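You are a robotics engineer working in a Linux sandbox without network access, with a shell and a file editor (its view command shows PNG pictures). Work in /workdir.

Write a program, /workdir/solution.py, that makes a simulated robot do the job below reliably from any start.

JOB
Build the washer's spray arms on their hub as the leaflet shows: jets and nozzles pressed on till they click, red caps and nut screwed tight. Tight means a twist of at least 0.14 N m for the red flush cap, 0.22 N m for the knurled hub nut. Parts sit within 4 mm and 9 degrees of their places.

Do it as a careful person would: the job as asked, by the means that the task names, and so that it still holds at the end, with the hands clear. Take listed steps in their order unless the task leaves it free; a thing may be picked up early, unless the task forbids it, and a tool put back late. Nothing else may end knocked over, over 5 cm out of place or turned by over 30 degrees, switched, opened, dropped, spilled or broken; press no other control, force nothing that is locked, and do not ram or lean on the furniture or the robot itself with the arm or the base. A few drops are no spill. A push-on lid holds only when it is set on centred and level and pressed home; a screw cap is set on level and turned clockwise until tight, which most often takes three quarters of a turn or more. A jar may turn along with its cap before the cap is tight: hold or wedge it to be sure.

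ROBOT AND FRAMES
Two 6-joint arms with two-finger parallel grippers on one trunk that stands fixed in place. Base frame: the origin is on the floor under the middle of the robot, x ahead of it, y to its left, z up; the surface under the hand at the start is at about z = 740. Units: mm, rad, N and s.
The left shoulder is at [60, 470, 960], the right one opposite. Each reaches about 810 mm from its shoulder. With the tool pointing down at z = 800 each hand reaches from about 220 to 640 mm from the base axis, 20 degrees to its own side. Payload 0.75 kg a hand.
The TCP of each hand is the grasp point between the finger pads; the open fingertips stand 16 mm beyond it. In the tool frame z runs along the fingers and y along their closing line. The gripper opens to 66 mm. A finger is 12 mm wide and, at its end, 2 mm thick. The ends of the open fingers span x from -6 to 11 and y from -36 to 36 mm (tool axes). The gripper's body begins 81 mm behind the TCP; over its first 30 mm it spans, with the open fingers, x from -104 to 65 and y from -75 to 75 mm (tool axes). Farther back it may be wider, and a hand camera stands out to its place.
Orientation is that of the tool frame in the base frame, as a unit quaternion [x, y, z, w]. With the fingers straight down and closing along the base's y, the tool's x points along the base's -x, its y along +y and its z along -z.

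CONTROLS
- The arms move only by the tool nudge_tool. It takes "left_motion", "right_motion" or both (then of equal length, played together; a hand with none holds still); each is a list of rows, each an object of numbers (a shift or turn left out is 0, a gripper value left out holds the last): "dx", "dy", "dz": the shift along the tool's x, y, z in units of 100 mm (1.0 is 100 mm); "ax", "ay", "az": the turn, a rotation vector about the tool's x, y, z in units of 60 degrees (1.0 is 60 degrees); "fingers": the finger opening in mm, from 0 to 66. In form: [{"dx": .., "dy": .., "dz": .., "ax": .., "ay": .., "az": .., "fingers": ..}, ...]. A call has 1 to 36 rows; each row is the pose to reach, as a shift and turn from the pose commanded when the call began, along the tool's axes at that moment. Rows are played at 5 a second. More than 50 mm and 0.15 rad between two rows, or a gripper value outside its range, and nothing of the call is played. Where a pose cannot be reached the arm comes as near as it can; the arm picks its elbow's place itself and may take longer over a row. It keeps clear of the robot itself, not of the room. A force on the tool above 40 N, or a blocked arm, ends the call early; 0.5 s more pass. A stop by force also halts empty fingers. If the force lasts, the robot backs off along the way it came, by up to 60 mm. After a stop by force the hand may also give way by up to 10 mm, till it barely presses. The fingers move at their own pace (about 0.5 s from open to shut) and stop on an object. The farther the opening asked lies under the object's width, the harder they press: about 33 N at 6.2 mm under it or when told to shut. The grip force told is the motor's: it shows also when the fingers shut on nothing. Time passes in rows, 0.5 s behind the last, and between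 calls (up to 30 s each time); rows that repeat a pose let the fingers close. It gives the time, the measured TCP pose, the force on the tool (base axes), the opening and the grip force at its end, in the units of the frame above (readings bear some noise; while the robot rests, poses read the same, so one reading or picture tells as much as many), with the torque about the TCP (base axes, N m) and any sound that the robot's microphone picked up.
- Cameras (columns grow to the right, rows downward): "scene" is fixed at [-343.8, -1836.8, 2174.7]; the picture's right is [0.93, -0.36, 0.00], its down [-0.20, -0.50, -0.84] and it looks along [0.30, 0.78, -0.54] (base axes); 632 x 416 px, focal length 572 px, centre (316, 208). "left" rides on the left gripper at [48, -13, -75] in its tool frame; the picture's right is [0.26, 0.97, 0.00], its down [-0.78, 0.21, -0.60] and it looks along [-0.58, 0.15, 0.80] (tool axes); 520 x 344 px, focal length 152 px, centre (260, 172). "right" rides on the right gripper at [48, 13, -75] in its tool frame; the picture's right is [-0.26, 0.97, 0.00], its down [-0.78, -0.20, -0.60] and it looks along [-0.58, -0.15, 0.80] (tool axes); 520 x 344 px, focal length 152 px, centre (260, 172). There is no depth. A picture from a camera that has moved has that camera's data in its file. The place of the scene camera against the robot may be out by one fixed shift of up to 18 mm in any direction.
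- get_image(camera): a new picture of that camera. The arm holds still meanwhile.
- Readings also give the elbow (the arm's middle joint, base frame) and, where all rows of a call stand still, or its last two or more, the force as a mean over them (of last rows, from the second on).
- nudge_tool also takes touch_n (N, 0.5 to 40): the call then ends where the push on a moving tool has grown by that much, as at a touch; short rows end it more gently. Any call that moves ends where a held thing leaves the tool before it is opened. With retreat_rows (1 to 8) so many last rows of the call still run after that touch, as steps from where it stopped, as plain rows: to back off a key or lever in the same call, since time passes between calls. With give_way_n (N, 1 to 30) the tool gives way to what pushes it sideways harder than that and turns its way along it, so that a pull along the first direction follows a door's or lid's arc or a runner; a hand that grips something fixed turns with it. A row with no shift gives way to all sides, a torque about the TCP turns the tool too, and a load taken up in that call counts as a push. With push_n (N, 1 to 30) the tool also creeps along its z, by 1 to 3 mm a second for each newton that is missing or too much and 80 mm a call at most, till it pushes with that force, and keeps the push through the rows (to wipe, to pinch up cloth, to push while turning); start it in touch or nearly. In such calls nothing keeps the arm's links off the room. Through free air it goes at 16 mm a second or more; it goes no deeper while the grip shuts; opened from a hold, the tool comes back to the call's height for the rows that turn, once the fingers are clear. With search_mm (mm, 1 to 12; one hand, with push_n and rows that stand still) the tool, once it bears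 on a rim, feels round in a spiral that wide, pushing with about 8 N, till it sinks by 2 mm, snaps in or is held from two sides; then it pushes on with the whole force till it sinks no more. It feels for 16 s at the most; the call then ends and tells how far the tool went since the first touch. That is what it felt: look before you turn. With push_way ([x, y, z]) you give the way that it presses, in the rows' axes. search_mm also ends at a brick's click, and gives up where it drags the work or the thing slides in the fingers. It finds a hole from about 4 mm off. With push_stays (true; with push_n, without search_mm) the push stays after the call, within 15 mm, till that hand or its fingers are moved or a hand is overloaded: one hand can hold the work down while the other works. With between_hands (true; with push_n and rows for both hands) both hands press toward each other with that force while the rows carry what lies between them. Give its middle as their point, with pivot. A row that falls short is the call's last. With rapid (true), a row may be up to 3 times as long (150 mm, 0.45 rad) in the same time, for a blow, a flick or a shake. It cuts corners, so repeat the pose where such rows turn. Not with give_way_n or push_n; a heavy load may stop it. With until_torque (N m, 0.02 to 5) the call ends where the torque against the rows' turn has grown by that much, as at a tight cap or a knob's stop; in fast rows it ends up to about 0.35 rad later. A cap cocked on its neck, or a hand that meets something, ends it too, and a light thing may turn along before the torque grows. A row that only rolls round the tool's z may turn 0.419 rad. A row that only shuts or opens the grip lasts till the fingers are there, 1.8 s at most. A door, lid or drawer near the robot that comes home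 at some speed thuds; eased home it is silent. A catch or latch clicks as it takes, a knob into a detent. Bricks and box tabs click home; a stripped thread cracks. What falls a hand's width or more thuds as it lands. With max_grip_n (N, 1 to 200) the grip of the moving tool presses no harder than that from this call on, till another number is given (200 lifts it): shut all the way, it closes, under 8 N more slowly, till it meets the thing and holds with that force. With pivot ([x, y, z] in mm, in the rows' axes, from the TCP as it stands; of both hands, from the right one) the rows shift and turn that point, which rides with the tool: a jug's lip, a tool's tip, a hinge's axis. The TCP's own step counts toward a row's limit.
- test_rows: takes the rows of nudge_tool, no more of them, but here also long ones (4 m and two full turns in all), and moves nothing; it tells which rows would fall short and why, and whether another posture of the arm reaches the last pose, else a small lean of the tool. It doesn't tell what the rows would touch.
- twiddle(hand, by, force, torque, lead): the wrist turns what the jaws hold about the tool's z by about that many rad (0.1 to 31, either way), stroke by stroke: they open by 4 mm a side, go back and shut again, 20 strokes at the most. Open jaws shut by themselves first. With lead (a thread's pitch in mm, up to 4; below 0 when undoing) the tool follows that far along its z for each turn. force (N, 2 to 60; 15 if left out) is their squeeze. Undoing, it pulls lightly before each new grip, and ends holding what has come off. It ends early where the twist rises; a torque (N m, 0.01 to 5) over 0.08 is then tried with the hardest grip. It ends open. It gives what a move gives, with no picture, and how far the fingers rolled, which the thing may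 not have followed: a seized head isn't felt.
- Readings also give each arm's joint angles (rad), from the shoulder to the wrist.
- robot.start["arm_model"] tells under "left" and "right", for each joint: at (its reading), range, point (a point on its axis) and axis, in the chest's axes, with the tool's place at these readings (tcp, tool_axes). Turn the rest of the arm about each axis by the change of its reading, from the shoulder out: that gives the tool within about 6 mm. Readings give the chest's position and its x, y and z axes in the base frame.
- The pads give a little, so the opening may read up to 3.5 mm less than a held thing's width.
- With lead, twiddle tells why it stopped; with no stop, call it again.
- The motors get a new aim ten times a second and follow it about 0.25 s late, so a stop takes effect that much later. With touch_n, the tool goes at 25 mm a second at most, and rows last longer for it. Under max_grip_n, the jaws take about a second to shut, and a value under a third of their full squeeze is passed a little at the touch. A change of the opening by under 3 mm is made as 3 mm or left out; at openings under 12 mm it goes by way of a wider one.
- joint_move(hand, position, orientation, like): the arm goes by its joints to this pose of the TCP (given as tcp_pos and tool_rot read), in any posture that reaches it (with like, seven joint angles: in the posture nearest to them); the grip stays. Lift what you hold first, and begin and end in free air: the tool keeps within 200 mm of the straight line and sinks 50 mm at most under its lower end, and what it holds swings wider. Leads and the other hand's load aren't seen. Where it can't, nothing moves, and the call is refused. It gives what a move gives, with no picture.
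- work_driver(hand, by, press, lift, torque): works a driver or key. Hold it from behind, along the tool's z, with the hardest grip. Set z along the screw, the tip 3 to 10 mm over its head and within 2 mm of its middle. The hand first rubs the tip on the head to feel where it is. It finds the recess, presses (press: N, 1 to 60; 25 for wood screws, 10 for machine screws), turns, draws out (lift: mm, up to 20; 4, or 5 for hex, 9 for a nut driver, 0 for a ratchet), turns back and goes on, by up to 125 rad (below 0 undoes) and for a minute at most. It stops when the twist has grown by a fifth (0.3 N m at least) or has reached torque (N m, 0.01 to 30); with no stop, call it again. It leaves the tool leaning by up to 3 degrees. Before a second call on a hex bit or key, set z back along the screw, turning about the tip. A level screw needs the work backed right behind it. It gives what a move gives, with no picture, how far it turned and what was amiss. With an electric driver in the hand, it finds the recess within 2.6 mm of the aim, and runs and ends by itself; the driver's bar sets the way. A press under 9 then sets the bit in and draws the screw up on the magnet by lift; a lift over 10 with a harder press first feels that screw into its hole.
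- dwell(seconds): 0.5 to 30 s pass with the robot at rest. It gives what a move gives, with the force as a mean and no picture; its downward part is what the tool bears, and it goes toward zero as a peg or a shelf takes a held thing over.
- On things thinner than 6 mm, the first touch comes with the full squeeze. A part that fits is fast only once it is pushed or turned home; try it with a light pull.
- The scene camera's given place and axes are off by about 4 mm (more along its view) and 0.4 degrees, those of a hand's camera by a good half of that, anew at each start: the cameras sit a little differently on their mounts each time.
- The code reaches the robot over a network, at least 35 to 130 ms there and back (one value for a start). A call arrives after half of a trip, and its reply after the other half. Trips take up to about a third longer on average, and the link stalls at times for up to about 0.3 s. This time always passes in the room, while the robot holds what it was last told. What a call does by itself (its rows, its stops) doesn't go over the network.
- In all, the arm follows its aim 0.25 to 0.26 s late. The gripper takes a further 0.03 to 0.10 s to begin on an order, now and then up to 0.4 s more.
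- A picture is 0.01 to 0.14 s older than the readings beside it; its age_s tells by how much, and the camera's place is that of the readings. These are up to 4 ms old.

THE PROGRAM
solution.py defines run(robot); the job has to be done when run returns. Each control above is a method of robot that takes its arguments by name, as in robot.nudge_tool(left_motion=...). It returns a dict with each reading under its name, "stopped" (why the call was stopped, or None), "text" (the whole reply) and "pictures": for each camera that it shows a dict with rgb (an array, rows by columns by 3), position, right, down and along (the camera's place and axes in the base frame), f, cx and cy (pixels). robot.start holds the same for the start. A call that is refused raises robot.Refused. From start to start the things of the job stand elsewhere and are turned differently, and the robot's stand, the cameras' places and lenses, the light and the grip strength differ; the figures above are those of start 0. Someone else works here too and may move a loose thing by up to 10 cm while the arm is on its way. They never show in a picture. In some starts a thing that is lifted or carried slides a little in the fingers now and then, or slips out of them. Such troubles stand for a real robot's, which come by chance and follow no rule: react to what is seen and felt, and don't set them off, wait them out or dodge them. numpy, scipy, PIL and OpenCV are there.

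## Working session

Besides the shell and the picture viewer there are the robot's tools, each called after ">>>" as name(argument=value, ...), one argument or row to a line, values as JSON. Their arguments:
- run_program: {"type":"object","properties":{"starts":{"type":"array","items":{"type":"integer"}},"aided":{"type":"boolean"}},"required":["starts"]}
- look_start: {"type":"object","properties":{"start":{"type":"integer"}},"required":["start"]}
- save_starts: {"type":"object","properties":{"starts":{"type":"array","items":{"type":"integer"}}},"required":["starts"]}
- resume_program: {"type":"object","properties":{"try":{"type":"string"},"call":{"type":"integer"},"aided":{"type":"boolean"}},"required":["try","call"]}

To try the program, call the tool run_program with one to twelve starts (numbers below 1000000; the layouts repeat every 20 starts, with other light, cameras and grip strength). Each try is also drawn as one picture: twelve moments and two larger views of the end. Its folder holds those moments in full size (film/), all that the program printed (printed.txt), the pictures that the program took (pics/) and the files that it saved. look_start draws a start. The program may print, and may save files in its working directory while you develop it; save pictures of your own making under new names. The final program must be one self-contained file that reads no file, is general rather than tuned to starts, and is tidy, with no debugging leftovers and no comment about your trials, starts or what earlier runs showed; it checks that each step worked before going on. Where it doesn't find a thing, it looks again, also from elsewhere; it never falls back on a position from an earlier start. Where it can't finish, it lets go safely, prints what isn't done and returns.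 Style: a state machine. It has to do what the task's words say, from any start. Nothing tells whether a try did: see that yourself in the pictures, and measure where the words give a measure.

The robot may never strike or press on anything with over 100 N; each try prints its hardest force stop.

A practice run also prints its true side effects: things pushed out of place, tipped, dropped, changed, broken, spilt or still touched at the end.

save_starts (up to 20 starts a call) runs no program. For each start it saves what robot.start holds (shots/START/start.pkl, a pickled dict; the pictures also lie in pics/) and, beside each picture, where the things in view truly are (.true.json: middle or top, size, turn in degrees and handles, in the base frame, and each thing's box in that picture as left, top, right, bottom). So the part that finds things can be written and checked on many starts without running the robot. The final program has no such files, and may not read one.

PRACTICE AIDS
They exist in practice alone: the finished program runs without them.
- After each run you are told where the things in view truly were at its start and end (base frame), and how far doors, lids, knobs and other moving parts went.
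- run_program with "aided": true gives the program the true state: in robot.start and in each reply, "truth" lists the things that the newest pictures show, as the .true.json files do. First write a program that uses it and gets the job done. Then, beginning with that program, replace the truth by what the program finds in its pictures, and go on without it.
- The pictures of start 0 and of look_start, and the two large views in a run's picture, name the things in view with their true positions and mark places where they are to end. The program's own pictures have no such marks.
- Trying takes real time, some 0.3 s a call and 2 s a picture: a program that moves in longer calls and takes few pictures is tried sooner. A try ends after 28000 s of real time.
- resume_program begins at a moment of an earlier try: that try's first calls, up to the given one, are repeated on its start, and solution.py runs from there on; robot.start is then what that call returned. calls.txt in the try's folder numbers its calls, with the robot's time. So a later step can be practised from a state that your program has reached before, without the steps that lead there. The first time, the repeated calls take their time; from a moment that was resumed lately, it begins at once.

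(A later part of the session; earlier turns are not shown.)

```bash
cd /workdir && cat src/c_parts.py src/f_plan.py src/x_rec.py
```

```text
# ---------------------------------------------------------------- the parts (mm)

def circle(radius, x=0.0, y=0.0):
    a = np.linspace(0, 2 * math.pi, max(24, int(5 * radius)), endpoint=False)
    return np.c_[x + radius * np.cos(a), y + radius * np.sin(a)]


def outline(quarter):
    """Closed anticlockwise line, a point each mm, from its first quarter."""
    quarter = np.array(quarter, float)
    half = np.vstack([quarter, quarter[::-1] * [-1, 1]])
    corners = np.vstack([half, -half, half[:1]])
    run = np.r_[0, np.cumsum(np.linalg.norm(np.diff(corners, axis=0), axis=1))]
    at = np.arange(0, run[-1] - 0.5, 1.0)
    return np.c_[np.interp(at, run, corners[:, 0]), np.interp(at, run, corners[:, 1])]


def lathe(profile, x=0.0, z=0.0):
    return np.vstack([np.c_[c, np.full(len(c), z + h)] for r, h in profile for c in [circle(r, x)]])


# How the inside of an edge differs from its outside, as weights of red, green and blue.
DARK, BLUISH, BRASS, ANY = (-0.33, -0.33, -0.33), (-2.0, 0.0, 1.8), (1.2, 0.5, -1.2), None
BLUE, RED, YELLOW, GREEN = (-1.0, 0.0, 0.6), (0.6, -1.0, 0.0), (0.45, 0.3, -1.0), (-0.7, 0.6, -0.3)


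class Body:
    """A convex piece, seen by its silhouette."""

    def __init__(self, points, colour):
        self.points, self.colour, self.x = points, colour, round(points[:, 0].mean())

    def edges(self, view, p, R):
        points = self.points @ R.T + p
        pixels, depth = view.project(points)
        if depth.min() < 15:
            return np.zeros((0, 3)), np.zeros((0, 2))
        ring = cv2.convexHull(pixels.astype("f4"), returnPoints=False)[:, 0]
        ring = np.r_[ring, ring[0]]
        run = np.r_[0, np.cumsum(np.linalg.norm(np.diff(pixels[ring], axis=0), axis=1))]
        at = np.arange(1.0, run[-1], 2.0)
        side = np.searchsorted(run, at) - 1
        along = (pixels[ring[side + 1]] - pixels[ring[side]]) / np.diff(run)[side, None]
        return np.array([np.interp(at, run, c) for c in points[ring].T]).T, along[:, ::-1] * [1, -1]


class Wall:
    """An upright wall along a line: its foot shows where it faces the camera, else its top."""

    def __init__(self, line, foot, top, colour, near_only=False):
        self.line, self.foot, self.top, self.colour = line, foot, top, colour
        self.near_only, self.x = near_only, round(line[:, 0].mean())
        along = np.roll(line, -1, 0) - np.roll(line, 1, 0)
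        self.along = np.c_[along / np.linalg.norm(along, axis=1)[:, None], np.zeros(len(line))]
        self.outward = np.cross(self.along, UP)

    def edges(self, view, p, R):
        eye = R.T @ (view.position - p)
        facing = ((eye[:2] - self.line) * self.outward[:, :2]).sum(1) > 0
        points = np.c_[self.line, np.where(facing, self.foot, self.top)] @ R.T + p
        pixels, depth = view.project(points)
        along = view.project(points + self.along @ R.T)[0] - pixels
        length = np.linalg.norm(along, axis=1) + 1e-6
        spaced = np.diff(np.cumsum(length.clip(0, 2.5)) // 2.5, prepend=0) > 0
        keep = spaced & (depth > 15) & (eye[2] > self.top + 3) & (facing | (not self.near_only))
        return points[keep], (along[:, ::-1] * [-1, 1] / length[:, None])[keep]


class Kind:
    """What is known of one sort of part. Its frame is at the middle of its underside.
    pieces are what the cameras see; blocks, as (x, half length, half width, rounding, top), the room it takes."""

    def __init__(self, name, length, width, height, pieces, blocks=None, grip_height=5.0, colour=None):
        self.name, self.length, self.width, self.height = name, length, width, height
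        self.pieces, self.grip_height, self.colour = pieces, grip_height, colour
        self.blocks = np.array(blocks or [(0, 0, 0, width / 2, height)], float)
        self.long = length > width
        self.jaws = min(66.0, width + 16.0)
        rim = pieces[0].line[::10] if self.long else circle(width / 2)[::int(width / 4)]
        self.underside = np.c_[rim, np.zeros(len(rim))]
        self.hull = np.vstack([self.underside, self.underside + UP * self.blocks[0, 4]])

    def fitted_with(self, seats):
        """The looks of an arm that carries the parts of some seats in place of their pegs."""
        fitted = copy.copy(self)
        fitted.pieces = [piece for piece in self.pieces if piece.x not in [seat.offset for seat in seats]] + [
            Body(seat.kind.pieces[0].points + [seat.offset, 0, seat.height], seat.kind.colour) for seat in seats]
        return fitted


def coloured(name, profile, colour, grip_height=5.0):
    width = 2 * max(r for r, _ in profile)
    return Kind(name, width, width, profile[-1][1], [Body(lathe(profile), colour)], None, grip_height, colour)


WASH_LINE = outline([(172, 0), (172, 7), (167, 14), (158, 17), (38, 20), (16, 26), (0, 26)])
RINSE_LINE = outline([(146, 0), (146, 4), (140, 9.5), (34, 10.5), (12, 21), (0, 21)])
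JET_PEGS, CAP_STUDS, NOZZLE_PEGS = (50, -50, 95, -95), (152, -152), (130, 90, 50, -50, -90, -130)
SHAFT_TOP, STUD_TOP = 115.0, 129.0

HUB = Kind("hub", 110, 110, STUD_TOP, [Wall(outline([(55, 0), (55, 55), (0, 55)]), 0, 6, DARK)],
           [(0, 55, 55, 0, 11), (0, 0, 0, 27, 30), (0, 6, 9, 0, SHAFT_TOP), (0, 0, 0, 4, STUD_TOP)])
JET = coloured("blue jet", [(9.4, 0), (9.4, 12), (7.3, 15.5), (3.5, 18)], BLUE)
NOZZLE = coloured("yellow nozzle", [(7.8, 0), (7.8, 11.5), (4, 17)], YELLOW)
CAP = coloured("red cap", [(13.4, 0), (13.4, 14.5), (12.4, 16)], RED)
SPACER = coloured("green spacer", [(17, 0), (17, 26)], GREEN, 8)
RING = Kind("white ring", 40, 40, 9, [Wall(circle(20), 0, 9, ANY), Wall(circle(11.5), 9, 9, ANY)], None, 2)
NUT = Kind("hub nut", 36, 36, 17,
           [Wall(circle(17.5), 3.5, 17, ANY), Wall(circle(17.5), 17, 17, ANY, near_only=True),
            *[Wall(circle(radius), 16.4, 16.4, DARK) for radius in (4.4, 4.5, 4.6)]])
WASH_ARM = Kind("wash arm", 344, 52, 33,
                [Wall(WASH_LINE, 0, 24, BLUISH), Wall(outline([(9.8, 0), (9.8, 6.8), (0, 6.8)]), 24, 24, ANY),
                 *[Wall(circle(2.5, x), 33, 33, DARK) for x in JET_PEGS]],
                [(0, 154, 0, 19, 24), (0, 14, 0, 26, 24), *[(x, 0, 0, 5.5, 33) for x in JET_PEGS + CAP_STUDS]], 6)
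RINSE_ARM = Kind("rinse arm", 292, 42, 24,
                 [Wall(RINSE_LINE, 0, 16, DARK),
                  *[Body(lathe([(4, 16), (4, 23), (3, 24)], x), BRASS) for x in NOZZLE_PEGS]],
                 [(0, 136, 0, 10.5, 16), (0, 6, 0, 21, 16), *[(x, 0, 0, 4, 24) for x in NOZZLE_PEGS]], 3)


class Thing:
    """One part, and where it is thought to be."""

    def __init__(self, kind, p, yaw=0.0):
        self.kind, self.p, self.R = kind, np.array(p, float), rot_z(yaw)
        self.match = 0.0

    @property
    def yaw(self):
        return math.atan2(self.R[1, 0], self.R[0, 0])

    @property
    def lean(self):
        return norm(self.R[:2, 2])

    def at(self, points):
        return np.asarray(points, float) @ self.R.T + self.p

    def blocks(self):
        """Rows of x, y, the cosine and sine of the turn, half length, half width, rounding and top."""
        own, way = self.kind.blocks, np.array([math.cos(self.yaw), math.sin(self.yaw)])
        return np.c_[self.p[:2] + own[:, :1] * way, np.tile(way, (len(own), 1)), own[:, 1:4], self.p[2] + own[:, 4]]


def gaps(points, blocks):
    """Level and upright distances from each point to each block, negative inside."""
    dx, dy = points[:, :1] - blocks[:, 0], points[:, 1:2] - blocks[:, 1]
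    along = np.maximum(abs(dx * blocks[:, 2] + dy * blocks[:, 3]) - blocks[:, 4], 0)
    across = np.maximum(abs(dy * blocks[:, 2] - dx * blocks[:, 3]) - blocks[:, 5], 0)
    return np.hypot(along, across) - blocks[:, 6], points[:, 2:] - blocks[:, 7]


def blocks_of(things):
    return np.vstack([thing.blocks() for thing in things] + [[(1e4, 0, 1, 0, 0, 0, 0, 0)]])


def room_around(thing, others):
    """The level distance from a thing to the nearest of some others."""
    return gaps(thing.at(np.vstack([thing.kind.underside, [0, 0, 0]])), blocks_of(others))[0].min()


# ---------------------------------------------------------------- choosing grips

TILTS = [rad(t) for t in (0, 12, 24, 35, 44, 50, 55)]
SWINGS = [rad(s) for s in (0, 15, -15, 30, -30, 45, -45, 60, -60, 80, -80, 100, -100, 125, -125, 150, -150)]


def grid(xs, ys, zs):
    return np.array(list(itertools.product(xs, ys, zs)), float)


def finger_points():
    """Points on one finger; y counts from its inner face."""
    sections = []
    for z in (16, 10, 3, -5, -14, -24, -35, -47, -60):
        back, front, outer = (np.interp(-z, (-16, 0, 20, 38, 62), sizes) for sizes in (
            (-1, -6, -14, -28, -28), (8.6, 11, 16, 28, 28), (2.5, 9.5, 18, 27, 30)))
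        sections.append(grid(np.linspace(back, front, 3 if z > -10 else 5), np.linspace(0, outer, 2 if z > -10 else 3), [z]))
    return np.vstack(sections)


FINGER = finger_points()
GRIPPER = np.vstack([
    grid((-20, -7, 7, 20), np.linspace(-76, 76, 13), [-73]), grid((-20, 20), np.linspace(-76, 76, 13), [-96]),
    *[grid([x], (-24, -12, 0, 12, 24), [z]) for x, z in ((33, -85), (45, -75), (55, -69), (66, -79), (52, -92))],
    grid(np.linspace(-115, -35, 6), (-30, -15, 0, 15, 30), [-95]),
    grid([25], (-35, -18, 0, 18, 35), np.linspace(-110, -240, 9))])


@functools.lru_cache(maxsize=None)
def hand_points(opening):
    finger = FINGER + [0, opening / 2, 0]
    return np.vstack([finger, finger * [1, -1, 1], GRIPPER])


def clearance(points, blocks):
    """How far points stay from blocks, room overhead counting threefold."""
    level, upright = gaps(points, blocks)
    return np.hypot(np.maximum(level, 0), 3 * np.maximum(upright, 0)).min(initial=99)


class Hold:
    """How a part sits in a hand: its place and its axes in the tool frame."""

    def __init__(self, hand, kind, tilt):
        self.hand, self.kind, self.tilt = hand, kind, tilt
        R = tool_axes(0, tilt)
        lowest = 16 * math.cos(tilt) + max(8.6 * math.sin(tilt), -math.sin(tilt))
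        self.p, self.R = R.T @ [(R @ PAD)[0], 0, -kind.grip_height - lowest], R.T
        self.room = clearance((GRIPPER - self.p) @ self.R, Thing(kind, np.zeros(3)).blocks())
        self.taken, self.seen, self.strained = (self.p, self.R), True, False

    def tool_pose(self, p, heading):
        """Where the tool is when the part stands upright at p."""
        R = rot_z(heading) @ self.R.T
        return p - R @ self.p, R

    def part_pose(self, p, R):
        return p + R @ self.p, R @ self.R

    def sound(self):
        """Whether the part is still held as it was meant to be."""
        tips = (np.array([(8.6, 0, 16), (-1, 0, 16)]) - self.p) @ self.R
        turned = norm(to_rotvec(tool_axes(0, self.tilt) @ self.R))
        return self.seen and turned < 0.17 and 1 < tips[:, 2].min() < self.kind.grip_height + 4.5

    def cost(self, p, heading, blocks, lift):
        """How awkward it is to have the part at p, coming straight down from lift above it."""
        tcp, R = self.tool_pose(p, heading)
        low = self.hand.angles(tcp, R)
        high = low if low is None else self.hand.angles(tcp + UP * lift, R, low[3])
        least_bend = 0.52 if p[2] < TABLE + 5 else 0.68
        if high is None or min(low[2], high[2]) < least_bend or low[4] * high[4] < 0 or min(abs(low[4]), abs(high[4])) < 0.2:
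            return math.inf
        room = min(self.room, clearance(hand_points(self.kind.jaws) @ R.T + tcp, blocks))
        if room < 3:
            return math.inf
        looking = self.hand.angles(tcp + UP * (lift + 50), R, high[3])
        wrist_flips = looking is not None and (looking[4] * np.sign(low[4]) < 0.15 or abs(looking[3]) > 1.5)
        return (5 * wrist_flips + (max(0, 16 - room) / 5) ** 2 + (wrap(heading - self.hand.azimuth(p)) / 1.2) ** 2
                + (max(0, 0.95 - high[2], high[2] - 2.45) / 0.18) ** 2 + (max(0, 0.5 - abs(low[4])) / 0.25) ** 2
                + (low[3] / 1.5) ** 2 + (self.tilt / 0.7) ** 2)

    def best_heading(self, place, blocks, lift=30.0, sweep=0.0):
        """Cost and heading of the best way to have the part at a place, and to turn it clockwise by sweep."""
        blocks = blocks[gaps(place.p[None], blocks)[0][0] < 260]
        azimuth = self.hand.azimuth(place.p)
        headings = (place.yaw, place.yaw + math.pi) if self.kind.long else [azimuth + swing for swing in SWINGS]
        best = math.inf, azimuth
        for heading in headings:
            cost = 0.0
            for turned in np.linspace(0, sweep, math.ceil(sweep / 0.4) + 1):
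                cost = max(cost, self.cost(place.p, heading - turned, blocks, lift))
                if cost >= best[0]:
                    break
            best = min(best, (cost, heading))
        return best


class Move(NamedTuple):
    """One way to take a part from where it is to a place."""
    cost: float
    hold: Hold = None
    pick_heading: float = 0.0
    place: Thing = None
    place_heading: float = 0.0


def cheapest(moves):
    return min(moves, key=lambda move: move.cost, default=Move(math.inf))


class Options:
    """For each hand and tilt, the best way to have a part at one place."""

    def __init__(self, hands, place, blocks, lift=30.0, sweep=0.0):
        self.place, self.ways = place, {}
        for hand in hands:
            if norm((place.p - shoulder(hand.side))[:2]) < 790:
                for tilt in TILTS:
                    self.ways[hand, tilt] = Hold(hand, place.kind, tilt).best_heading(place, blocks, lift, sweep)

    def cost(self):
        return min((cost for cost, _ in self.ways.values()), default=math.inf)

    def move_to(self, goal):
        return cheapest(Move(cost + goal.ways[key][0], Hold(key[0], self.place.kind, key[1]), heading,
                             goal.place, goal.ways[key][1]) for key, (cost, heading) in self.ways.items() if key in goal.ways)


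# ---- development only
import pickle, time, traceback, copy
np.set_printoptions(precision=2, suppress=True, linewidth=170)
LOG = []
class Recorder:
    def __init__(s, robot):
        s.r = robot; s.start = robot.start; s.Refused = robot.Refused; LOG.append(('start', {}, robot.start))
    def __getattr__(s, name):
        def call(**kw):
            try: rep = getattr(s.r, name)(**kw)
            except s.r.Refused as e:
                LOG.append((name, kw, str(e))); raise
            keep = dict(rep)
            if name == 'get_image':
                keep['pictures'] = {k: dict(v, rgb=cv2.imencode('.jpg', v['rgb'], [cv2.IMWRITE_JPEG_QUALITY, 97, cv2.IMWRITE_JPEG_SAMPLING_FACTOR, cv2.IMWRITE_JPEG_SAMPLING_FACTOR_444])[1]) for k, v in rep['pictures'].items()}
            else: keep['pictures'] = {}
            keep['text'] = keep['text'][-400:] if keep.get('stopped') or keep.get('heard') else ''
            LOG.append((name, kw, keep)); return rep
        return call
NOTES = []
def note(tag, **kw): NOTES.append((len(LOG) - 1, tag, kw))
def _th(t): return None if t is None else (t.kind.name, t.p.copy(), t.R.copy(), t.match)
def _snap(J):
    return dict(hand=J.hand.name, seat=J.seats.index(J.seat), part=_th(J.part), place=_th(getattr(J, 'place', None)), hub=_th(J.hub),
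                hold=J.hold and (J.hold.p.copy(), J.hold.R.copy(), J.hold.tilt), pose=J.hand.pose(), goal=J.hand.goal,
                loose=[_th(t) for t in J.loose], mounted=[_th(t) for t in J.mounted()],
                move=J.move and J.move.hold and (J.move.cost, J.move.hold.hand.name, J.move.hold.tilt, J.move.pick_heading, _th(J.move.place), J.move.place_heading),
                cal={h.name: (h.errors.copy(), J.cameras[h].mount_error.copy(), J.cameras[h].white.copy(), h.forth.copy(), h.back.copy()) for h in J.hands})
def _wrap(name):
    f = getattr(Job, name)
    @functools.wraps(f)
    def g(J, *a, **k):
        note('>' + name, args=[x for x in a if isinstance(x, (int, float))], **_snap(J))
        try: r = f(J, *a, **k)
        except Exception as e:
            note('!' + name, error=repr(e), **_snap(J)); raise
        note('<' + name, result=((r[1], r[0] and r[0].lean, r[0] and r[0].p) if name == 'standing' else None), **_snap(J)); return r
    setattr(Job, name, g)
for _n in list(vars(Job)):
    if callable(vars(Job)[_n]) and not isinstance(vars(Job)[_n], staticmethod) and _n not in ('__init__', 'run', 'carrier', 'straight_place', 'mounted', 'obstacles', 'held_at', 'shoot', 'free_places', 'go', 'use', 'carry', 'shortfall', 'on_peg', 'holds_on', 'clicked', 'report', 'measure'): _wrap(_n)
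_adjust = adjust
def adjust(views, things, *a, **k):
    before = [_th(t) for t in things]; _adjust(views, things, *a, **k)
    if len(views) < 6: note('adjust', before=before, after=[_th(t) for t in things], views=[(v.index, v.position.copy(), v.axes.copy(), v.wobble.copy()) for v in views])
_vinit = View.__init__
def _vi(v, *a):
    v.index = len(LOG) - 1; _vinit(v, *a)
View.__init__ = _vi
_drive = Hand.drive
def _dr(h, path, *a, **k):
    try: _drive(h, path, *a, **k)
    finally: note('drive', hand=h.name, goal=h.goal, pose=h.pose(), push=k.get('push'), force=h.force, torque=h.torque, opening=h.opening, heard=h.heard[-60:])
Hand.drive = _dr
_run = run
def run(robot):
    try: _run(Recorder(robot))
    finally: pickle.dump((LOG, NOTES), open('log.pkl', 'wb'))
```

```bash
cd /workdir && cat src/d_view.py src/e_survey.py
```

```text
# ---------------------------------------------------------------- pictures

# A finger in the tool frame, y counted from its inner face: convex lumps, and edges with the span used.
FINGER_LUMPS = ([(8.6, 2.4, 16), (8.6, 0, 16), (-1, 0, 16), (21, 28, -44), (21, 0, -44), (-26, 5, -55), (-26, 28, -55)],
                [(x, y, z) for x, z in ((19, -38), (26, -45), (29, -52), (24, -62), (-20, -62)) for y in (0, 26)])
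FINGER_EDGES = (((8.6, 2.45, 16), (15.94, 18.15, -20), 0.1, 0.8), ((6, 0, 16), (-0.88, 0, 16), 0.25, 0.75),
                ((-0.88, 0, 16), (-21.17, 5.64, -40), 0.05, 0.8))
EDGE_SHRINK = 0.3       # pixels by which a light ground eats into a darker thing


class Camera:
    """The camera on a hand."""

    def __init__(self, hand):
        self.hand = hand
        picture = hand.robot.start["pictures"][hand.name]
        p, R = forward(hand.side, hand.q)
        self.mount, self.mount_axes = R.T @ (picture["position"] - p), R.T @ self.axes(picture)
        self.mount_error = np.zeros(3)
        self.white = np.full(3, 140.0)

    @staticmethod
    def axes(picture):
        left, _, right = np.linalg.svd(np.array([picture[k] for k in ("right", "down", "along")], float).T)
        return left @ right

    def shoot(self):
        return View(self, self.hand.robot.get_image(camera=self.hand.name)["pictures"][self.hand.name])

    def learn_white(self, views):
        """Takes the table's colour as neutral."""
        xs, ys = np.arange(320, 660, 8.0), np.arange(-400, 400, 8.0)
        colours = np.vstack([image[seen > 0] for view in views for image, seen in [view.ground(TABLE, xs, ys)]])
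        colours = colours[colours.max(1) * self.white.max() < 245]
        self.white = self.white * np.median(colours / (colours[:, 1:2] + 0.01), 0) * np.median(colours[:, 1])

    def learn_mount(self, views):
        """Finds from the fingers' edges how the camera truly sits against them."""
        for reach in (12, 8, 5, 3, 2):
            rows, misses = [], []
            for view in views:
                view.place()
                for sign, (a, b, begin, end) in itertools.product((1, -1), FINGER_EDGES):
                    points = view.on_finger(np.linspace(a, b, 2), sign)
                    ends, inside = view.project(points)[0], view.project(view.on_finger([(0, 3, -5)], sign))[0][0]
                    normal = (ends[1] - ends[0])[::-1] * [1, -1] / norm(ends[1] - ends[0])
                    normal *= np.sign(normal @ (ends[0] - inside))
                    count = max(3, int(norm(ends[1] - ends[0]) * (end - begin) / 4))
                    points = points[0] + np.linspace(begin, end, count)[:, None] * (points[1] - points[0])
                    normals = np.tile(normal, (count, 1))
                    offset, contrast = view.strongest(points, normals, DARK, reach)
                    rows.append((-view.gradient(points, normals) @ view.tool[1])[contrast > 0.12])
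                    misses.append(offset[contrast > 0.12])
            J, miss = np.vstack(rows), np.concatenate(misses)
            step = np.zeros(3)
            for _ in range(8):
                weight = 1 / (1 + ((miss - J @ step) / (reach / 4)) ** 2)
                step = np.linalg.solve(J.T @ (J * weight[:, None]) + np.eye(3), J.T @ (weight * miss))
            self.mount_error += step


class View:
    """One picture, with the place that it was taken from."""

    def __init__(self, camera, picture):
        self.camera, self.hand, self.opening = camera, camera.hand, camera.hand.opening
        R = camera.axes(picture) @ camera.mount_axes.T
        self.q = fit_angles(self.hand.side, self.hand.q, picture["position"] - R @ camera.mount, R, 300)
        self.focal, self.centre = float(picture["f"]), np.array([picture["cx"], picture["cy"]], float)
        self.rgb = cv2.GaussianBlur(picture["rgb"].astype("f4"), (0, 0), 0.6)
        self.wobble = np.zeros(6)
        self.place()
        self.mask_fingers()

    def place(self):
        """Puts the camera where the arm's known errors and this picture's own wobble say."""
        self.tool = p, R = self.hand.pose(self.q)
        R = R @ from_rotvec(self.hand.errors[15:])
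        self.position = p + R @ (self.camera.mount + self.camera.mount_error) + self.wobble[:3]
        self.axes = from_rotvec(self.wobble[3:]) @ R @ self.camera.mount_axes

    def by_errors(self):
        """How the camera shifts and turns with each of the arm's errors."""
        side, (p, R), foot = self.hand.side, self.tool, shoulder(self.hand.side)
        bent = self.q + joint_errors(side, self.q, self.hand.errors)
        joints = jacobian(side, bent, self.position - self.hand.errors[10:13])
        flat = np.eye(3)[:2]
        return np.hstack([joints, joints[:, 1:5] * gravity_torque(side, self.q)[1:5], np.eye(6)[:, :3],
                          np.hstack([np.cross(flat, self.position - foot), flat]).T,
                          np.hstack([np.cross(R.T, self.position - p), R.T]).T])

    def on_finger(self, points, sign):
        points = (np.array(points, float) + [0, self.opening / 2, 0]) * [1, sign, 1]
        return points @ self.tool[1].T + self.tool[0]

    def mask_fingers(self):
        self.hidden = np.zeros(self.rgb.shape[:2], "u1")
        self.hidden[int(self.centre[1] + 0.5 * self.focal):] = 1
        for sign, lump in itertools.product((1, -1), FINGER_LUMPS):
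            self.mask(self.on_finger(lump, sign))
        self.hidden[:2] = self.hidden[:, :2] = self.hidden[:, -2:] = 1

    def mask(self, points):
        hull = cv2.convexHull(self.project(points)[0].astype("i4"))
        cv2.fillConvexPoly(self.hidden, hull, 1)
        cv2.polylines(self.hidden, [hull], True, 1, 7)

    def project(self, points):
        local = (points - self.position) @ self.axes
        return local[..., :2] / np.maximum(local[..., 2:], 1.0) * self.focal + self.centre, local[..., 2]

    def at_height(self, pixel, z):
        ray = self.axes @ np.r_[(pixel - self.centre) / self.focal, 1]
        return self.position + ray * (z - self.position[2]) / min(ray[2], -1e-3)

    def shows(self, points):
        pixels, depth = self.project(points)
        column, row = np.clip(pixels, 0, np.array(self.hidden.shape[::-1]) - 1).astype(int).T
        return (self.hidden[row, column].T == 0) & (depth > 15)

    def sample(self, pixels):
        pixels = (pixels - 0.5).astype("f4")
        colours = cv2.remap(self.rgb, pixels[..., 0], pixels[..., 1], cv2.INTER_LINEAR, borderMode=cv2.BORDER_REPLICATE)
        return colours / self.camera.white.astype("f4")

    def ground(self, z, xs, ys):
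        """The picture laid flat on a level plane (rows along y), and its pixels per mm there."""
        points = np.stack(np.broadcast_arrays(xs[None], ys[:, None], z), -1)
        pixels, depth = self.project(points)
        sharpness = self.focal * np.sqrt(max(self.position[2] - z, 0) / np.maximum(depth, 15) ** 3)
        steep = self.position[2] - z > 0.4 * np.linalg.norm(points - self.position, axis=-1)
        return self.sample(pixels), sharpness * steep * self.shows(points)

    def gradient(self, points, normals):
        """Pixels that edge points move along their normals for each mm of shift."""
        local = (points - self.position) @ self.axes
        sideways = -(normals * local[:, :2]).sum(1) / local[:, 2]
        return np.c_[normals, sideways] * self.focal / local[:, 2:] @ self.axes.T

    def contrasts(self, points, normals, colour, reach):
        """Contrast across each edge point, at offsets of half a pixel out to reach."""
        steps = np.arange(-math.ceil(2 * reach) - 3, math.ceil(2 * reach) + 4) / 2
        across = self.project(points)[0][:, None] + steps[:, None] * normals[:, None]
        along = normals[:, None, ::-1] * [1, -1]
        profile = (self.sample(across - along) + self.sample(across) + self.sample(across + along)) / 3
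        change = profile[:, :-4] - profile[:, 4:]
        if colour is ANY:
            return steps[2:-2], np.linalg.norm(change, axis=2) / 1.7
        return steps[2:-2] + EDGE_SHRINK, change @ np.array(colour, "f4")

    def strongest(self, points, normals, colour, reach):
        """Offset and contrast of the likeliest edge near each edge point."""
        steps, contrast = self.contrasts(points, normals, colour, reach)
        before, middle, after = contrast[:, :-2], contrast[:, 1:-1], contrast[:, 2:]
        peaks = np.where((middle >= before) & (middle >= after), middle, 0)
        best = np.arange(len(points)), np.argmax(peaks * np.exp(-0.5 * (steps[1:-1] / reach) ** 2), 1)
        bend = np.minimum(before - 2 * middle + after, -1e-6)[best]
        return steps[1:-1][best[1]] + np.clip(0.25 * (before - after)[best] / bend, -0.5, 0.5), peaks[best]

    def edges(self, thing):
        """The visible edge points of a thing, piece by piece."""
        for piece in thing.kind.pieces:
            points, normals = piece.edges(self, thing.p, thing.R)
            visible = self.shows(points) & (np.linalg.norm(points - self.position, axis=1) < 480)
            if visible.sum() >= 3:
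                yield points[visible], normals[visible], piece.colour

    def spots(self, kind, z):
        """Middles of the patches that have a part's colour and size, at its height over z."""
        r, g, b = (self.rgb / self.camera.white.astype("f4")).transpose(2, 0, 1)
        total = r + g + b + 0.2
        coloured_as = {JET: (b - r > 0.16 * total) & (b > 1.25 * g), CAP: (r - g > 0.22 * total) & (g < 1.5 * b + 0.1),
                       NOZZLE: (g - b > 0.14 * total) & (r - g < 0.2 * total) & (r > 0.95 * g),
                       SPACER: (g - r > 0.12 * total) & (g > 1.15 * b)}[kind]
        _, _, sizes, middles = cv2.connectedComponentsWithStats(coloured_as.astype("u1"))
        found = []
        for size, middle in zip(sizes[1:], middles[1:]):
            p = self.at_height(middle + 0.5, z + kind.height / 2) - UP * kind.height / 2
            if size[4] < 10 or norm(p - self.position) > 520 or self.position[2] - z < 0.25 * norm(p - self.position):
                continue
            points = kind.pieces[0].points + p
            area = cv2.contourArea(cv2.convexHull(self.project(points)[0].astype("f4")))
            if 0.5 * area < size[4] < 1.6 * area and self.shows(points).mean() > 0.85:
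                found.append(p)
        return found


# ---------------------------------------------------------------- fitting shapes to pictures

ERROR_SPREAD = np.r_[[0.012] * 3, [0.035] * 3, 0.001, 0.001, 0.006, 0.006, [5.0] * 3, [0.004] * 2, [0.004] * 3]
FAINTEST_EDGE = 0.05
EDGE_SWELL = 0.3        # pixels by which all of a thing's edges may look too far in or out


def spread(level, height, yaw=1e-5, tilt=1e-5):
    """Covariance of a shift (mm) and a turn (rad)."""
    return np.diag(np.array([level, level, height, tilt, tilt, yaw]) ** 2.0)


WOBBLE = spread(0.5, 0.5, 0.003, 0.003)


def adjust(views, things, reaches, doubts, wobbles=None, hands=()):
    """Moves things, and corrects the hands given, till the drawn edges lie on the seen ones.
    doubts and wobbles are the prior covariances of the things and of the views."""
    priors = [np.diag(ERROR_SPREAD ** 2)] * len(hands) + list(doubts) + list(wobbles or [WOBBLE] * len(views))
    information = block_diag(*map(np.linalg.inv, priors))
    ends = np.cumsum([len(prior) for prior in priors])
    slot = dict(zip([*hands, *things, *views], np.split(np.arange(ends[-1]), ends[:-1])))
    x = np.concatenate([hand.errors for hand in hands] + [np.zeros(6 * len(things))] + [v.wobble for v in views])
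    for reach in reaches:
        blocks, tally = [], {thing: np.zeros(2) for thing in things}
        for view in views:
            view.place()
            by_errors = view.by_errors() if view.hand in hands else None
            for thing in things:
                pieces = [(points, normals, *view.strongest(points, normals, colour, reach))
                          for points, normals, colour in view.edges(thing)]
                if not pieces:
                    continue
                points, normals, offset, contrast = map(np.concatenate, zip(*pieces))
                tally[thing] += ((contrast > FAINTEST_EDGE) & (abs(offset) < 1.2)).sum(), len(offset)
                g = view.gradient(points, normals)
                by_view = -np.hstack([g, np.cross(points - view.position, g)])
                J, columns = [g, np.cross(points - thing.p, g), by_view], [slot[thing], slot[view]]
                if by_errors is not None:
                    J, columns = J + [by_view @ by_errors], columns + [slot[view.hand]]
                weight = (contrast > FAINTEST_EDGE) / (0.5 ** 2 + (0.05 / (contrast + 1e-6)) ** 2)
                blocks.append((np.hstack(J), np.concatenate(columns), offset, weight))
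        step = np.zeros(len(x))
        for scale in (reach, reach / 2, reach / 3):
            H, b = information.copy(), -information @ x
            for J, columns, offset, weight in blocks:
                weight = weight / (1 + ((offset - J @ step[columns]) / scale) ** 2) ** 2
                weighted = J.T * weight
                weighted -= np.outer(weighted.sum(1), weight) / (weight.sum() + EDGE_SWELL ** -2)
                H[np.ix_(columns, columns)] += weighted @ J
                b[columns] += weighted @ offset
            step = np.linalg.solve(H, b)
        x += step
        for hand in hands:
            hand.errors = x[slot[hand]]
        for thing in things:
            thing.p, thing.R = thing.p + step[slot[thing][:3]], from_rotvec(step[slot[thing][3:]]) @ thing.R
            thing.match = tally[thing][0] / max(tally[thing][1], 12)
        for view in views:
            view.wobble = x[slot[view]]
            view.place()


def snap(views, thing, distance, turn=0.0):
    """Shifts and turns a thing to where its edges have most contrast, trying all of a small range."""
    shifts = np.linspace(-distance, distance, 2 * min(int(distance / 0.7), 12) + 1)
    turns = np.linspace(-turn, turn, 2 * min(int(turn / 0.006), 16) + 1)
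    tries = np.array(list(itertools.product(shifts, shifts, turns)))
    score = -0.2 * np.linalg.norm(tries / [distance, distance, turn + 1e-9], axis=1)
    for view in views:
        for points, normals, colour in view.edges(thing):
            g = view.gradient(points, normals)
            offsets = np.c_[g[:, :2], np.cross(points - thing.p, g)[:, 2]] @ tries.T
            steps, contrast = view.contrasts(points, normals, colour, min(abs(offsets).max() + 1, 60))
            index = np.clip(np.round((offsets - steps[0]) * 2).astype(int), 0, len(steps) - 1)
            score += np.take_along_axis(np.tanh(contrast / 0.2), index, 1).sum(0)
    x, y, yaw = tries[np.argmax(score)]
    thing.p, thing.R = thing.p + [x, y, 0], rot_z(yaw) @ thing.R


# ---------------------------------------------------------------- finding things

def find_plate(view):
    """Where one picture puts the hub's black plate: a dark square on a light ground."""
    xs, ys = np.arange(280, 700, 3.0), np.arange(-400, 400, 3.0)
    image, sharpness = view.ground(TABLE + 5, xs, ys)
    seen = (sharpness > 0.2).astype("f4")
    dark = (image.mean(2) < 0.45) * seen
    x, y = np.meshgrid(*[np.arange(-78, 79, 3.0)] * 2)
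    square = np.maximum(abs(x), abs(y))
    shares, covers = [], []
    for zone in ((square < 51) & (np.hypot(x, y) > 40), square > 63):
        dark_part, cover = (cv2.filter2D(a, -1, zone.astype("f4") / zone.sum(), borderType=cv2.BORDER_CONSTANT)
                            for a in (dark, seen))
        shares.append(dark_part / (cover + 0.03))
        covers.append(cover)
    score = (shares[0] - 1.5 * shares[1]) * (np.minimum(*covers) > 0.6)
    row, column = np.unravel_index(np.argmax(score), score.shape)
    return np.array([xs[column], ys[row], TABLE]) if score[row, column] > 0.45 else None


def clusters(points, radius):
    """Middles of the groups among points, with their counts, the fullest first."""
    points, groups = np.array(points).reshape(-1, 3), []
    while len(points):
        near = np.linalg.norm(points[:, None] - points, axis=2) < radius
        group = near[np.argmax(near.sum(1))]
        groups.append((np.median(points[group], 0), group.sum()))
        points = points[~group]
    return groups


def on_bench(p, hub, astray=0.0):
    """Whether p is in the work area, or at most astray beyond it, and not on the leaflet."""
    x, y = (p - hub.p)[:2]
    return -235 < x < 290 + astray and abs(y) < 560 + astray / 2 and not (x > 265 + astray / 2 and abs(y) < 240 - astray)


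def find_hub(views):
    """The hub's rough place, and where each picture that shows it puts it."""
    sightings = {view: p for view in views for p in [find_plate(view)] if p is not None}
    if not sightings:
        raise Setback("the hub was not found")
    hub = Thing(HUB, clusters(list(sightings.values()), 45)[0][0])
    return hub, {view: p for view, p in sightings.items() if norm(p - hub.p) < 60}


def calibrate(hands, views):
    """Works out both arms' errors and the hub's place from pictures of the hub and the coloured parts."""
    hub, sightings = find_hub(views)
    close = list(sightings)
    if min(sum(view.hand is hand for view in close) for hand in hands) < 3:
        raise Setback("the hub was seen too seldom")
    loose = spread(20, 10, 0.04, 0.03)
    for view in close:
        view.wobble = np.r_[hub.p - sightings[view], 0, 0, 0]
        adjust([view], [hub], (6, 5, 4, 3, 2), [spread(1e-3, 1e-3)], [loose])
    for slack in (0.1, 0.01, 0.001):
        adjust(close, [hub], (4, 3), [spread(20, 1e-3, 0.03)], [WOBBLE + loose * slack] * len(close), hands)
    for view in views:
        view.place()
    for radius, reaches in ((20, (5, 4, 3)), (8, (3, 2, 2, 1.5))):
        parts = [Thing(kind, p) for kind in (JET, NOZZLE, CAP, SPACER)
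                 for p, count in clusters([p for view in views for p in view.spots(kind, TABLE)], radius)
                 if count > 1 and on_bench(p, hub)]
        adjust(views, [hub] + parts, reaches, [spread(20, 1e-3, 0.03)] + [spread(10, 1e-3)] * len(parts), None, hands)
    return hub


def find_outlines(views, kind, low, high, z=TABLE):
    """Places in a rectangle where the pictures agree on the outline of a part's top, best first."""
    cell = 3.0 if kind.long else 1.5
    margin = kind.length / 2 + 5
    xs, ys = (np.arange(a - margin, b + margin, cell) for a, b in zip(low, high))
    top = kind.pieces[0].top
    field, total = np.zeros((len(ys), len(xs)), complex), 0.02
    for view in views:
        image, sharpness = view.ground(z + top, xs, ys)
        slope = (cv2.Sobel(image, -1, 1, 0) + 1j * cv2.Sobel(image, -1, 0, 1)) ** 2
        direction = slope.mean(2)
        weight = cv2.erode(np.minimum(sharpness, 1.0), np.ones((3, 3))) ** 3
        field, total = field + weight * direction / (abs(direction) + 0.2 ** 2), total + weight
    field /= total
    walls = [piece for piece in kind.pieces if isinstance(piece, Wall) and abs(piece.top - top) < 1 and not piece.near_only]
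    half = int(margin / cell)
    best, best_yaw = np.zeros(field.shape), np.zeros(field.shape)
    for yaw in np.arange(0, math.pi, rad(2)) if kind.long else [0.0]:
        kernel, turn = np.zeros((2 * half + 1,) * 2, complex), np.exp(1j * yaw)
        for wall in walls:
            at = (wall.line @ [1, 1j]) * turn / cell + half * (1 + 1j)
            np.add.at(kernel, (np.round(at.imag).astype(int), np.round(at.real).astype(int)),
                      (wall.outward[:, :2] @ [1, 1j] * turn) ** 2)
        kernel /= abs(kernel).sum()
        score = sum(cv2.filter2D(part(field).astype("f4"), -1, part(kernel).astype("f4"), borderType=cv2.BORDER_CONSTANT)
                    for part in (np.real, np.imag))
        best_yaw, best = np.where(score > best, yaw, best_yaw), np.maximum(score, best)
    best = best[half:-half, half:-half]
    found = []
    while len(found) < 8 and best.max() > 0.15:
        row, column = np.unravel_index(np.argmax(best), best.shape)
        found.append(Thing(kind, (xs[column + half], ys[row + half], z), best_yaw[row + half, column + half]))
        found[-1].match = best.max()
        cv2.circle(best, (int(column), int(row)), int(kind.width * 0.75 / cell), 0, -1)
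    return found


def sight(views, thing, level=4.0, height=0.7):
    """Fits a part to pictures taken near it, given how well its place is known; False if it is not there."""
    seen = Thing(thing.kind, thing.p, thing.yaw)
    snap(views[:1], seen, 2 * level, 0.05 * seen.kind.long)
    adjust(views, [seen], (3, 2, 1.5), [spread(level, height, 0.05 if seen.kind.long else 1e-5)], wobbles_of(views))
    thing.match = seen.match
    if seen.match > 0.5:
        thing.p, thing.R = seen.p, seen.R
    return seen.match > 0.5


def find_on_axis(views, place, span):
    """A part that sits at its place or up to span above it; None if there is none."""
    tries = [Thing(place.kind, place.p + UP * height, place.yaw) for height in np.arange(0, span, 4.0)]
    for thing in tries:
        sight(views, thing, 2.5, 2)
    best = max(tries, key=lambda thing: thing.match)
    if place.kind in (NOZZLE, SPACER):
        fit_lean(views, best)
    return best if best.match > (0.75 if place.kind.colour else 0.55) else None


def fit_lean(views, thing):
    """Lets a round part lean as the pictures show it; a nozzle's orifice shows that best."""
    seen = Thing(copy.copy(thing.kind), thing.p)
    seen.kind.pieces = thing.kind.pieces + [Wall(circle(2), 16.5, 16.5, DARK)] * (thing.kind is NOZZLE)
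    reaches = (2, 1.5, 1.5) if thing.match > 0.75 else (6, 5, 4, 3, 2, 1.5)
    adjust(views, [seen], reaches, [spread(2.5, 1.5, tilt=0.2)], wobbles_of(views))
    thing.p, thing.R, thing.match = seen.p, seen.R, seen.match


def wobbles_of(views):
    """The last picture is the measure, since the hand goes on from there."""
    return [WOBBLE * 0.5] * (len(views) - 1) + [WOBBLE * 0.02]


def measure_carrier(views, carrier, filled):
    """The hub, or an arm on it with some seats filled, as pictures taken from just above show it."""
    seen = Thing(carrier.kind.fitted_with(filled), carrier.p, carrier.yaw)
    if carrier.kind is HUB:
        adjust(views, [seen], (3, 2, 1.5), [spread(1.5, 0.8, 0.005)], wobbles_of(views))
        return seen
    snap(views[:1], seen, 1.0, 0.09)
    adjust(views, [seen], (3, 2, 1.5), [spread(1.2, 0.8, 0.05, 0.004)], wobbles_of(views))
    if seen.match < 0.3:
        raise Setback(f"the {carrier.kind.name} is not seen on the hub")
    return seen


def take_stock(views, hub, known, wanted, astray=0.0):
    """Finds on the bench as many parts of each kind as wanted lists, apart from the known ones."""
    found = []
    low, high = hub.p[:2] + [-230, -550 - astray / 2], hub.p[:2] + [290 + astray, 550 + astray / 2]
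    for kind in (WASH_ARM, RINSE_ARM, JET, NOZZLE, CAP, SPACER, RING, NUT):
        if kind not in wanted:
            continue
        if kind.colour:
            spots = [p for view in views for p in view.spots(kind, TABLE)]
            candidates = [Thing(kind, p) for p, _ in clusters(spots, 9)]
        else:
            candidates = find_outlines(views, kind, low, high)
        least = 0.55 if kind.long else 0.25
        taken = 0
        for thing in candidates:
            if taken == wanted.count(kind) or not on_bench(thing.p, hub, astray) or not (kind.colour or thing.match > least):
                continue
            if gaps(thing.p[None], blocks_of([hub] + [other for other in known + found if other.p[2] < TABLE + 5]))[0].min() < 4:
                continue
            adjust(views, [thing], (3, 2, 1.5), [spread(4, 1e-3, 0.05 if kind.long else 1e-5)], [WOBBLE * 1e-3] * len(views))
            if thing.match > 0.5:
                found.append(thing)
                taken += 1
    return found
```

```bash
cd /workdir && sed -n 424,445p src/g_job.py; cat ed.py; cat st.py; cat yw.py; cat ins.py; cat proud.py; cat mkres.py
```

```text
    def install(self):
        place = self.seat.on(self.carrier(self.seat))
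        self.part.p, self.part.R, self.seat.part = place.p, place.R, self.part
        self.loose.remove(self.part)

    def on_peg(self, proud, tip):
        """The tool's pose with the held part proud of its seat, when the arm has tipped under it by tip.
        Tipping wedges the arm straight on the shaft."""
        seat, arm = self.seat, self.seat.host.kind
        askew = wrap(self.local.yaw - seat.host.on(self.hub).yaw)
        swung = Thing(arm, self.local.p, self.local.yaw - askew * tip / PLAY[arm])
        about = swung.R[:, 1] * np.sign(seat.offset)
        pivot = swung.at([0, 0, seat.height / 2])
        p = pivot + from_rotvec(about * tip) @ (seat.on(swung).p + UP * proud - pivot) + UP * 18 * tip
        for share in (1, 0.7, 0.4, 0):
            R = from_rotvec(about * tip * share) @ self.hold.tool_pose(p, self.move.place_heading)[1]
            q = self.hand.angles(p - R @ self.hold.p, R, self.hand.q[3])
            if q is not None and q[2] > 0.5:
                break
        return p - R @ self.hold.p, R

    def bear_down(self, newtons):
import sys
def sub(path, old, new, count=1):
    s=open(path).read()
    assert s.count(old)>=1, (path, 'missing', old[:60])
    assert count!=1 or s.count(old)==1, (path, 'ambiguous', old[:60])
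    open(path,'w').write(s.replace(old,new))
def between(path, a, b, new):
    s=open(path).read(); i=s.index(a); j=s.index(b,i+1)
    open(path,'w').write(s[:i]+new+s[j:])
B,C,D,E,F,G=['/workdir/src/%s.py'%n for n in 'b_hand c_parts d_view e_survey f_plan g_job'.split()]
# strokes: st.py run start...
from dv import *
for s in sys.argv[2:]:
    L,N=load(int(sys.argv[1]),int(s)); cur=None; line=''
    for i,tag,k in N:
        if tag=='>tighten': print('start',s,'call',i,'seat',k['seat'],k['part'][0],'part',k['part'][1]); n=0
        if tag=='>stroke':
            cur=[]; p,R=k['pose']; n+=1; r=L[i][2]; h=k['hand']
            head='  %2d %s t%.0f g%.0f at %s hp %.1f'%(n,h[0],np.degrees(k['hold'][2]),r[h+'_finger_force'],(p+R@k['hold'][0]).round(1),k['hold'][0][0])
        elif tag=='drive' and cur is not None:
            p,R=k['pose']; d=(p-k['goal'][0]); x=np.cross(R[:,1],[0,0,1]); cur.append('%2.0f/%+.0f'%(100*k['torque'][2],d@x))
        elif tag in('<stroke','!stroke'): print(head,' '.join(cur)); cur=None
# arm yaw over time (aided)
from dv import *
for s in sys.argv[2:]:
    L,N=load(int(sys.argv[1]),int(s)); out=[]; last=None
    seat={}
    for i,t,k in N:
        if 'seat' in k: seat[i]=k['seat']
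    cur=0
    for i,(n,kw,r) in enumerate(L):
        cur=seat.get(i,cur)
        if n=='get_image':
            y={t['name'][:1]:(t['yaw']+45)%90-45 for t in r.get('truth',[]) if ' arm' in t['name'] and t['centre'][2]>790 and t['centre'][2]<845}
            v=(y.get('g',last and last[0]),y.get('b',last and last[1]))
            if v!=last: out.append('%d[%d]%s/%s'%(i,cur,*['-' if a is None else '%.0f'%a for a in v])); last=v
    print(s,*out)
# review / lean results: ins.py run start...
from dv import *
for s in sys.argv[2:]:
    L,N=load(int(sys.argv[1]),int(s)); out=[]
    for i,tag,k in N:
        if tag=='<standing': out.append('%d:%.1f'%(i,k['result']))
        if tag=='<check' and 'nozzle' in k['part'][0]:
            t=[t for t in L[i][2].get('truth',[]) if 'nozzle' in t['name'] and np.linalg.norm((np.array(t['centre'])-k['part'][1])[:2])<14]
            out.append('L%.0f/%s'%(np.degrees(np.linalg.norm(k['result'])),t[0]['tilt'] if t else '?'))
        if tag=='>square_up': out.append('SQ')
    print(s,*out)
# parts that were done and are later seen proud
from dv import *
for s in sys.argv[2:]:
    L,N=load(int(sys.argv[1]),int(s)); out={}
    snaps=[(i,k) for i,t,k in N if t=='<check']
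    for i,(n,kw,r) in enumerate(L):
        if n!='get_image' or not isinstance(r,dict): continue
        ks=[k for j,k in snaps if j<i]
        if not ks: continue
        for m in ks[-1]['mounted']:
            if m[0] not in('blue jet','yellow nozzle'): continue
            for t in r.get('truth',[]):
                if m[0] in t['name'] and np.linalg.norm((np.array(t['centre'])-m[1])[:2])<14 and abs(t['centre'][2]-m[1][2]-9)<10:
                    arm=[a for a in r['truth'] if ('wash' if 'jet' in m[0] else 'rinse') in a['name']]
                    if arm and arm[0]['tilt']==0: out.setdefault((m[0][0],int(round((m[1]-ks[-1]['hub'][1])[int('jet' in m[0])]/5)*5)),[]).append(t['centre'][2]%10*10+min(t['tilt'],9))
    print(s,{k:'/'.join('%02d'%x for x in dict.fromkeys(map(int,v))) for k,v in out.items()})
# dev: mkres.py RUN START SEAT [extra.py] -> solution.py that resumes at the first choose of that seat
from dv import *
import base64,subprocess
L,N=load(int(sys.argv[1]),int(sys.argv[2])); seat=int(sys.argv[3])
i,_,k=[x for x in N if x[1]=='<choose' and x[2]['seat']==min(seat,17)][-(seat>17)]
st=dict(L[0][2]); st['pictures']={n:{a:(np.asarray(b).tolist()) for a,b in p.items() if a!='rgb'} for n,p in st['pictures'].items()}; st.pop('truth',None)
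last={}
for h in('left','right'):
    j=i
    while not(isinstance(L[j][2],dict) and h+'_tcp_pos' in L[j][2]): j-=1
    last.update({a:b for a,b in L[j][2].items() if a.startswith(h)})
st0={a:b for a,b in st.items()}
blob=base64.b64encode(pickle.dumps((st0,last,k))).decode()
subprocess.run(['./mk.sh'])
open('solution.py','a').write('''
import base64
def _run(robot):
    st0,last,k=pickle.loads(base64.b64decode("%s"))
    robot.start=st0; LOG[0]=('start',{},st0); J=Job(robot); KK={x.name:x for x in list(globals().values()) if isinstance(x,Kind)}
    def th(t):
        x=Thing(KK[t[0]],t[1]); x.R=t[2].copy(); return x
    J.hub=th(k['hub']); J.loose=[th(t) for t in k['loose']]
    for s,t in zip(J.seats,k['mounted']): s.part=th(t); s.done=True
    for h in J.hands:
        h.errors,J.cameras[h].mount_error,J.cameras[h].white,h.forth,h.back=k['cal'][h.name]
        h.read(last); h.command=h.q-SAG*gravity_torque(h.side,h.q); h.goal=h.pose(); h.anchor()
    J.hand=[h for h in J.hands if h.name==k['hand']][0]
    J.survey=J.choose
    if 'hook' in globals(): hook(J)
    J.run()
'''%blob+(open(sys.argv[4]).read() if len(sys.argv)>4 else ''))
print('resume try=%s call=%d'%(last_ if 0 else '%03d_start%s'%(int(sys.argv[1]),sys.argv[2]),i))
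```

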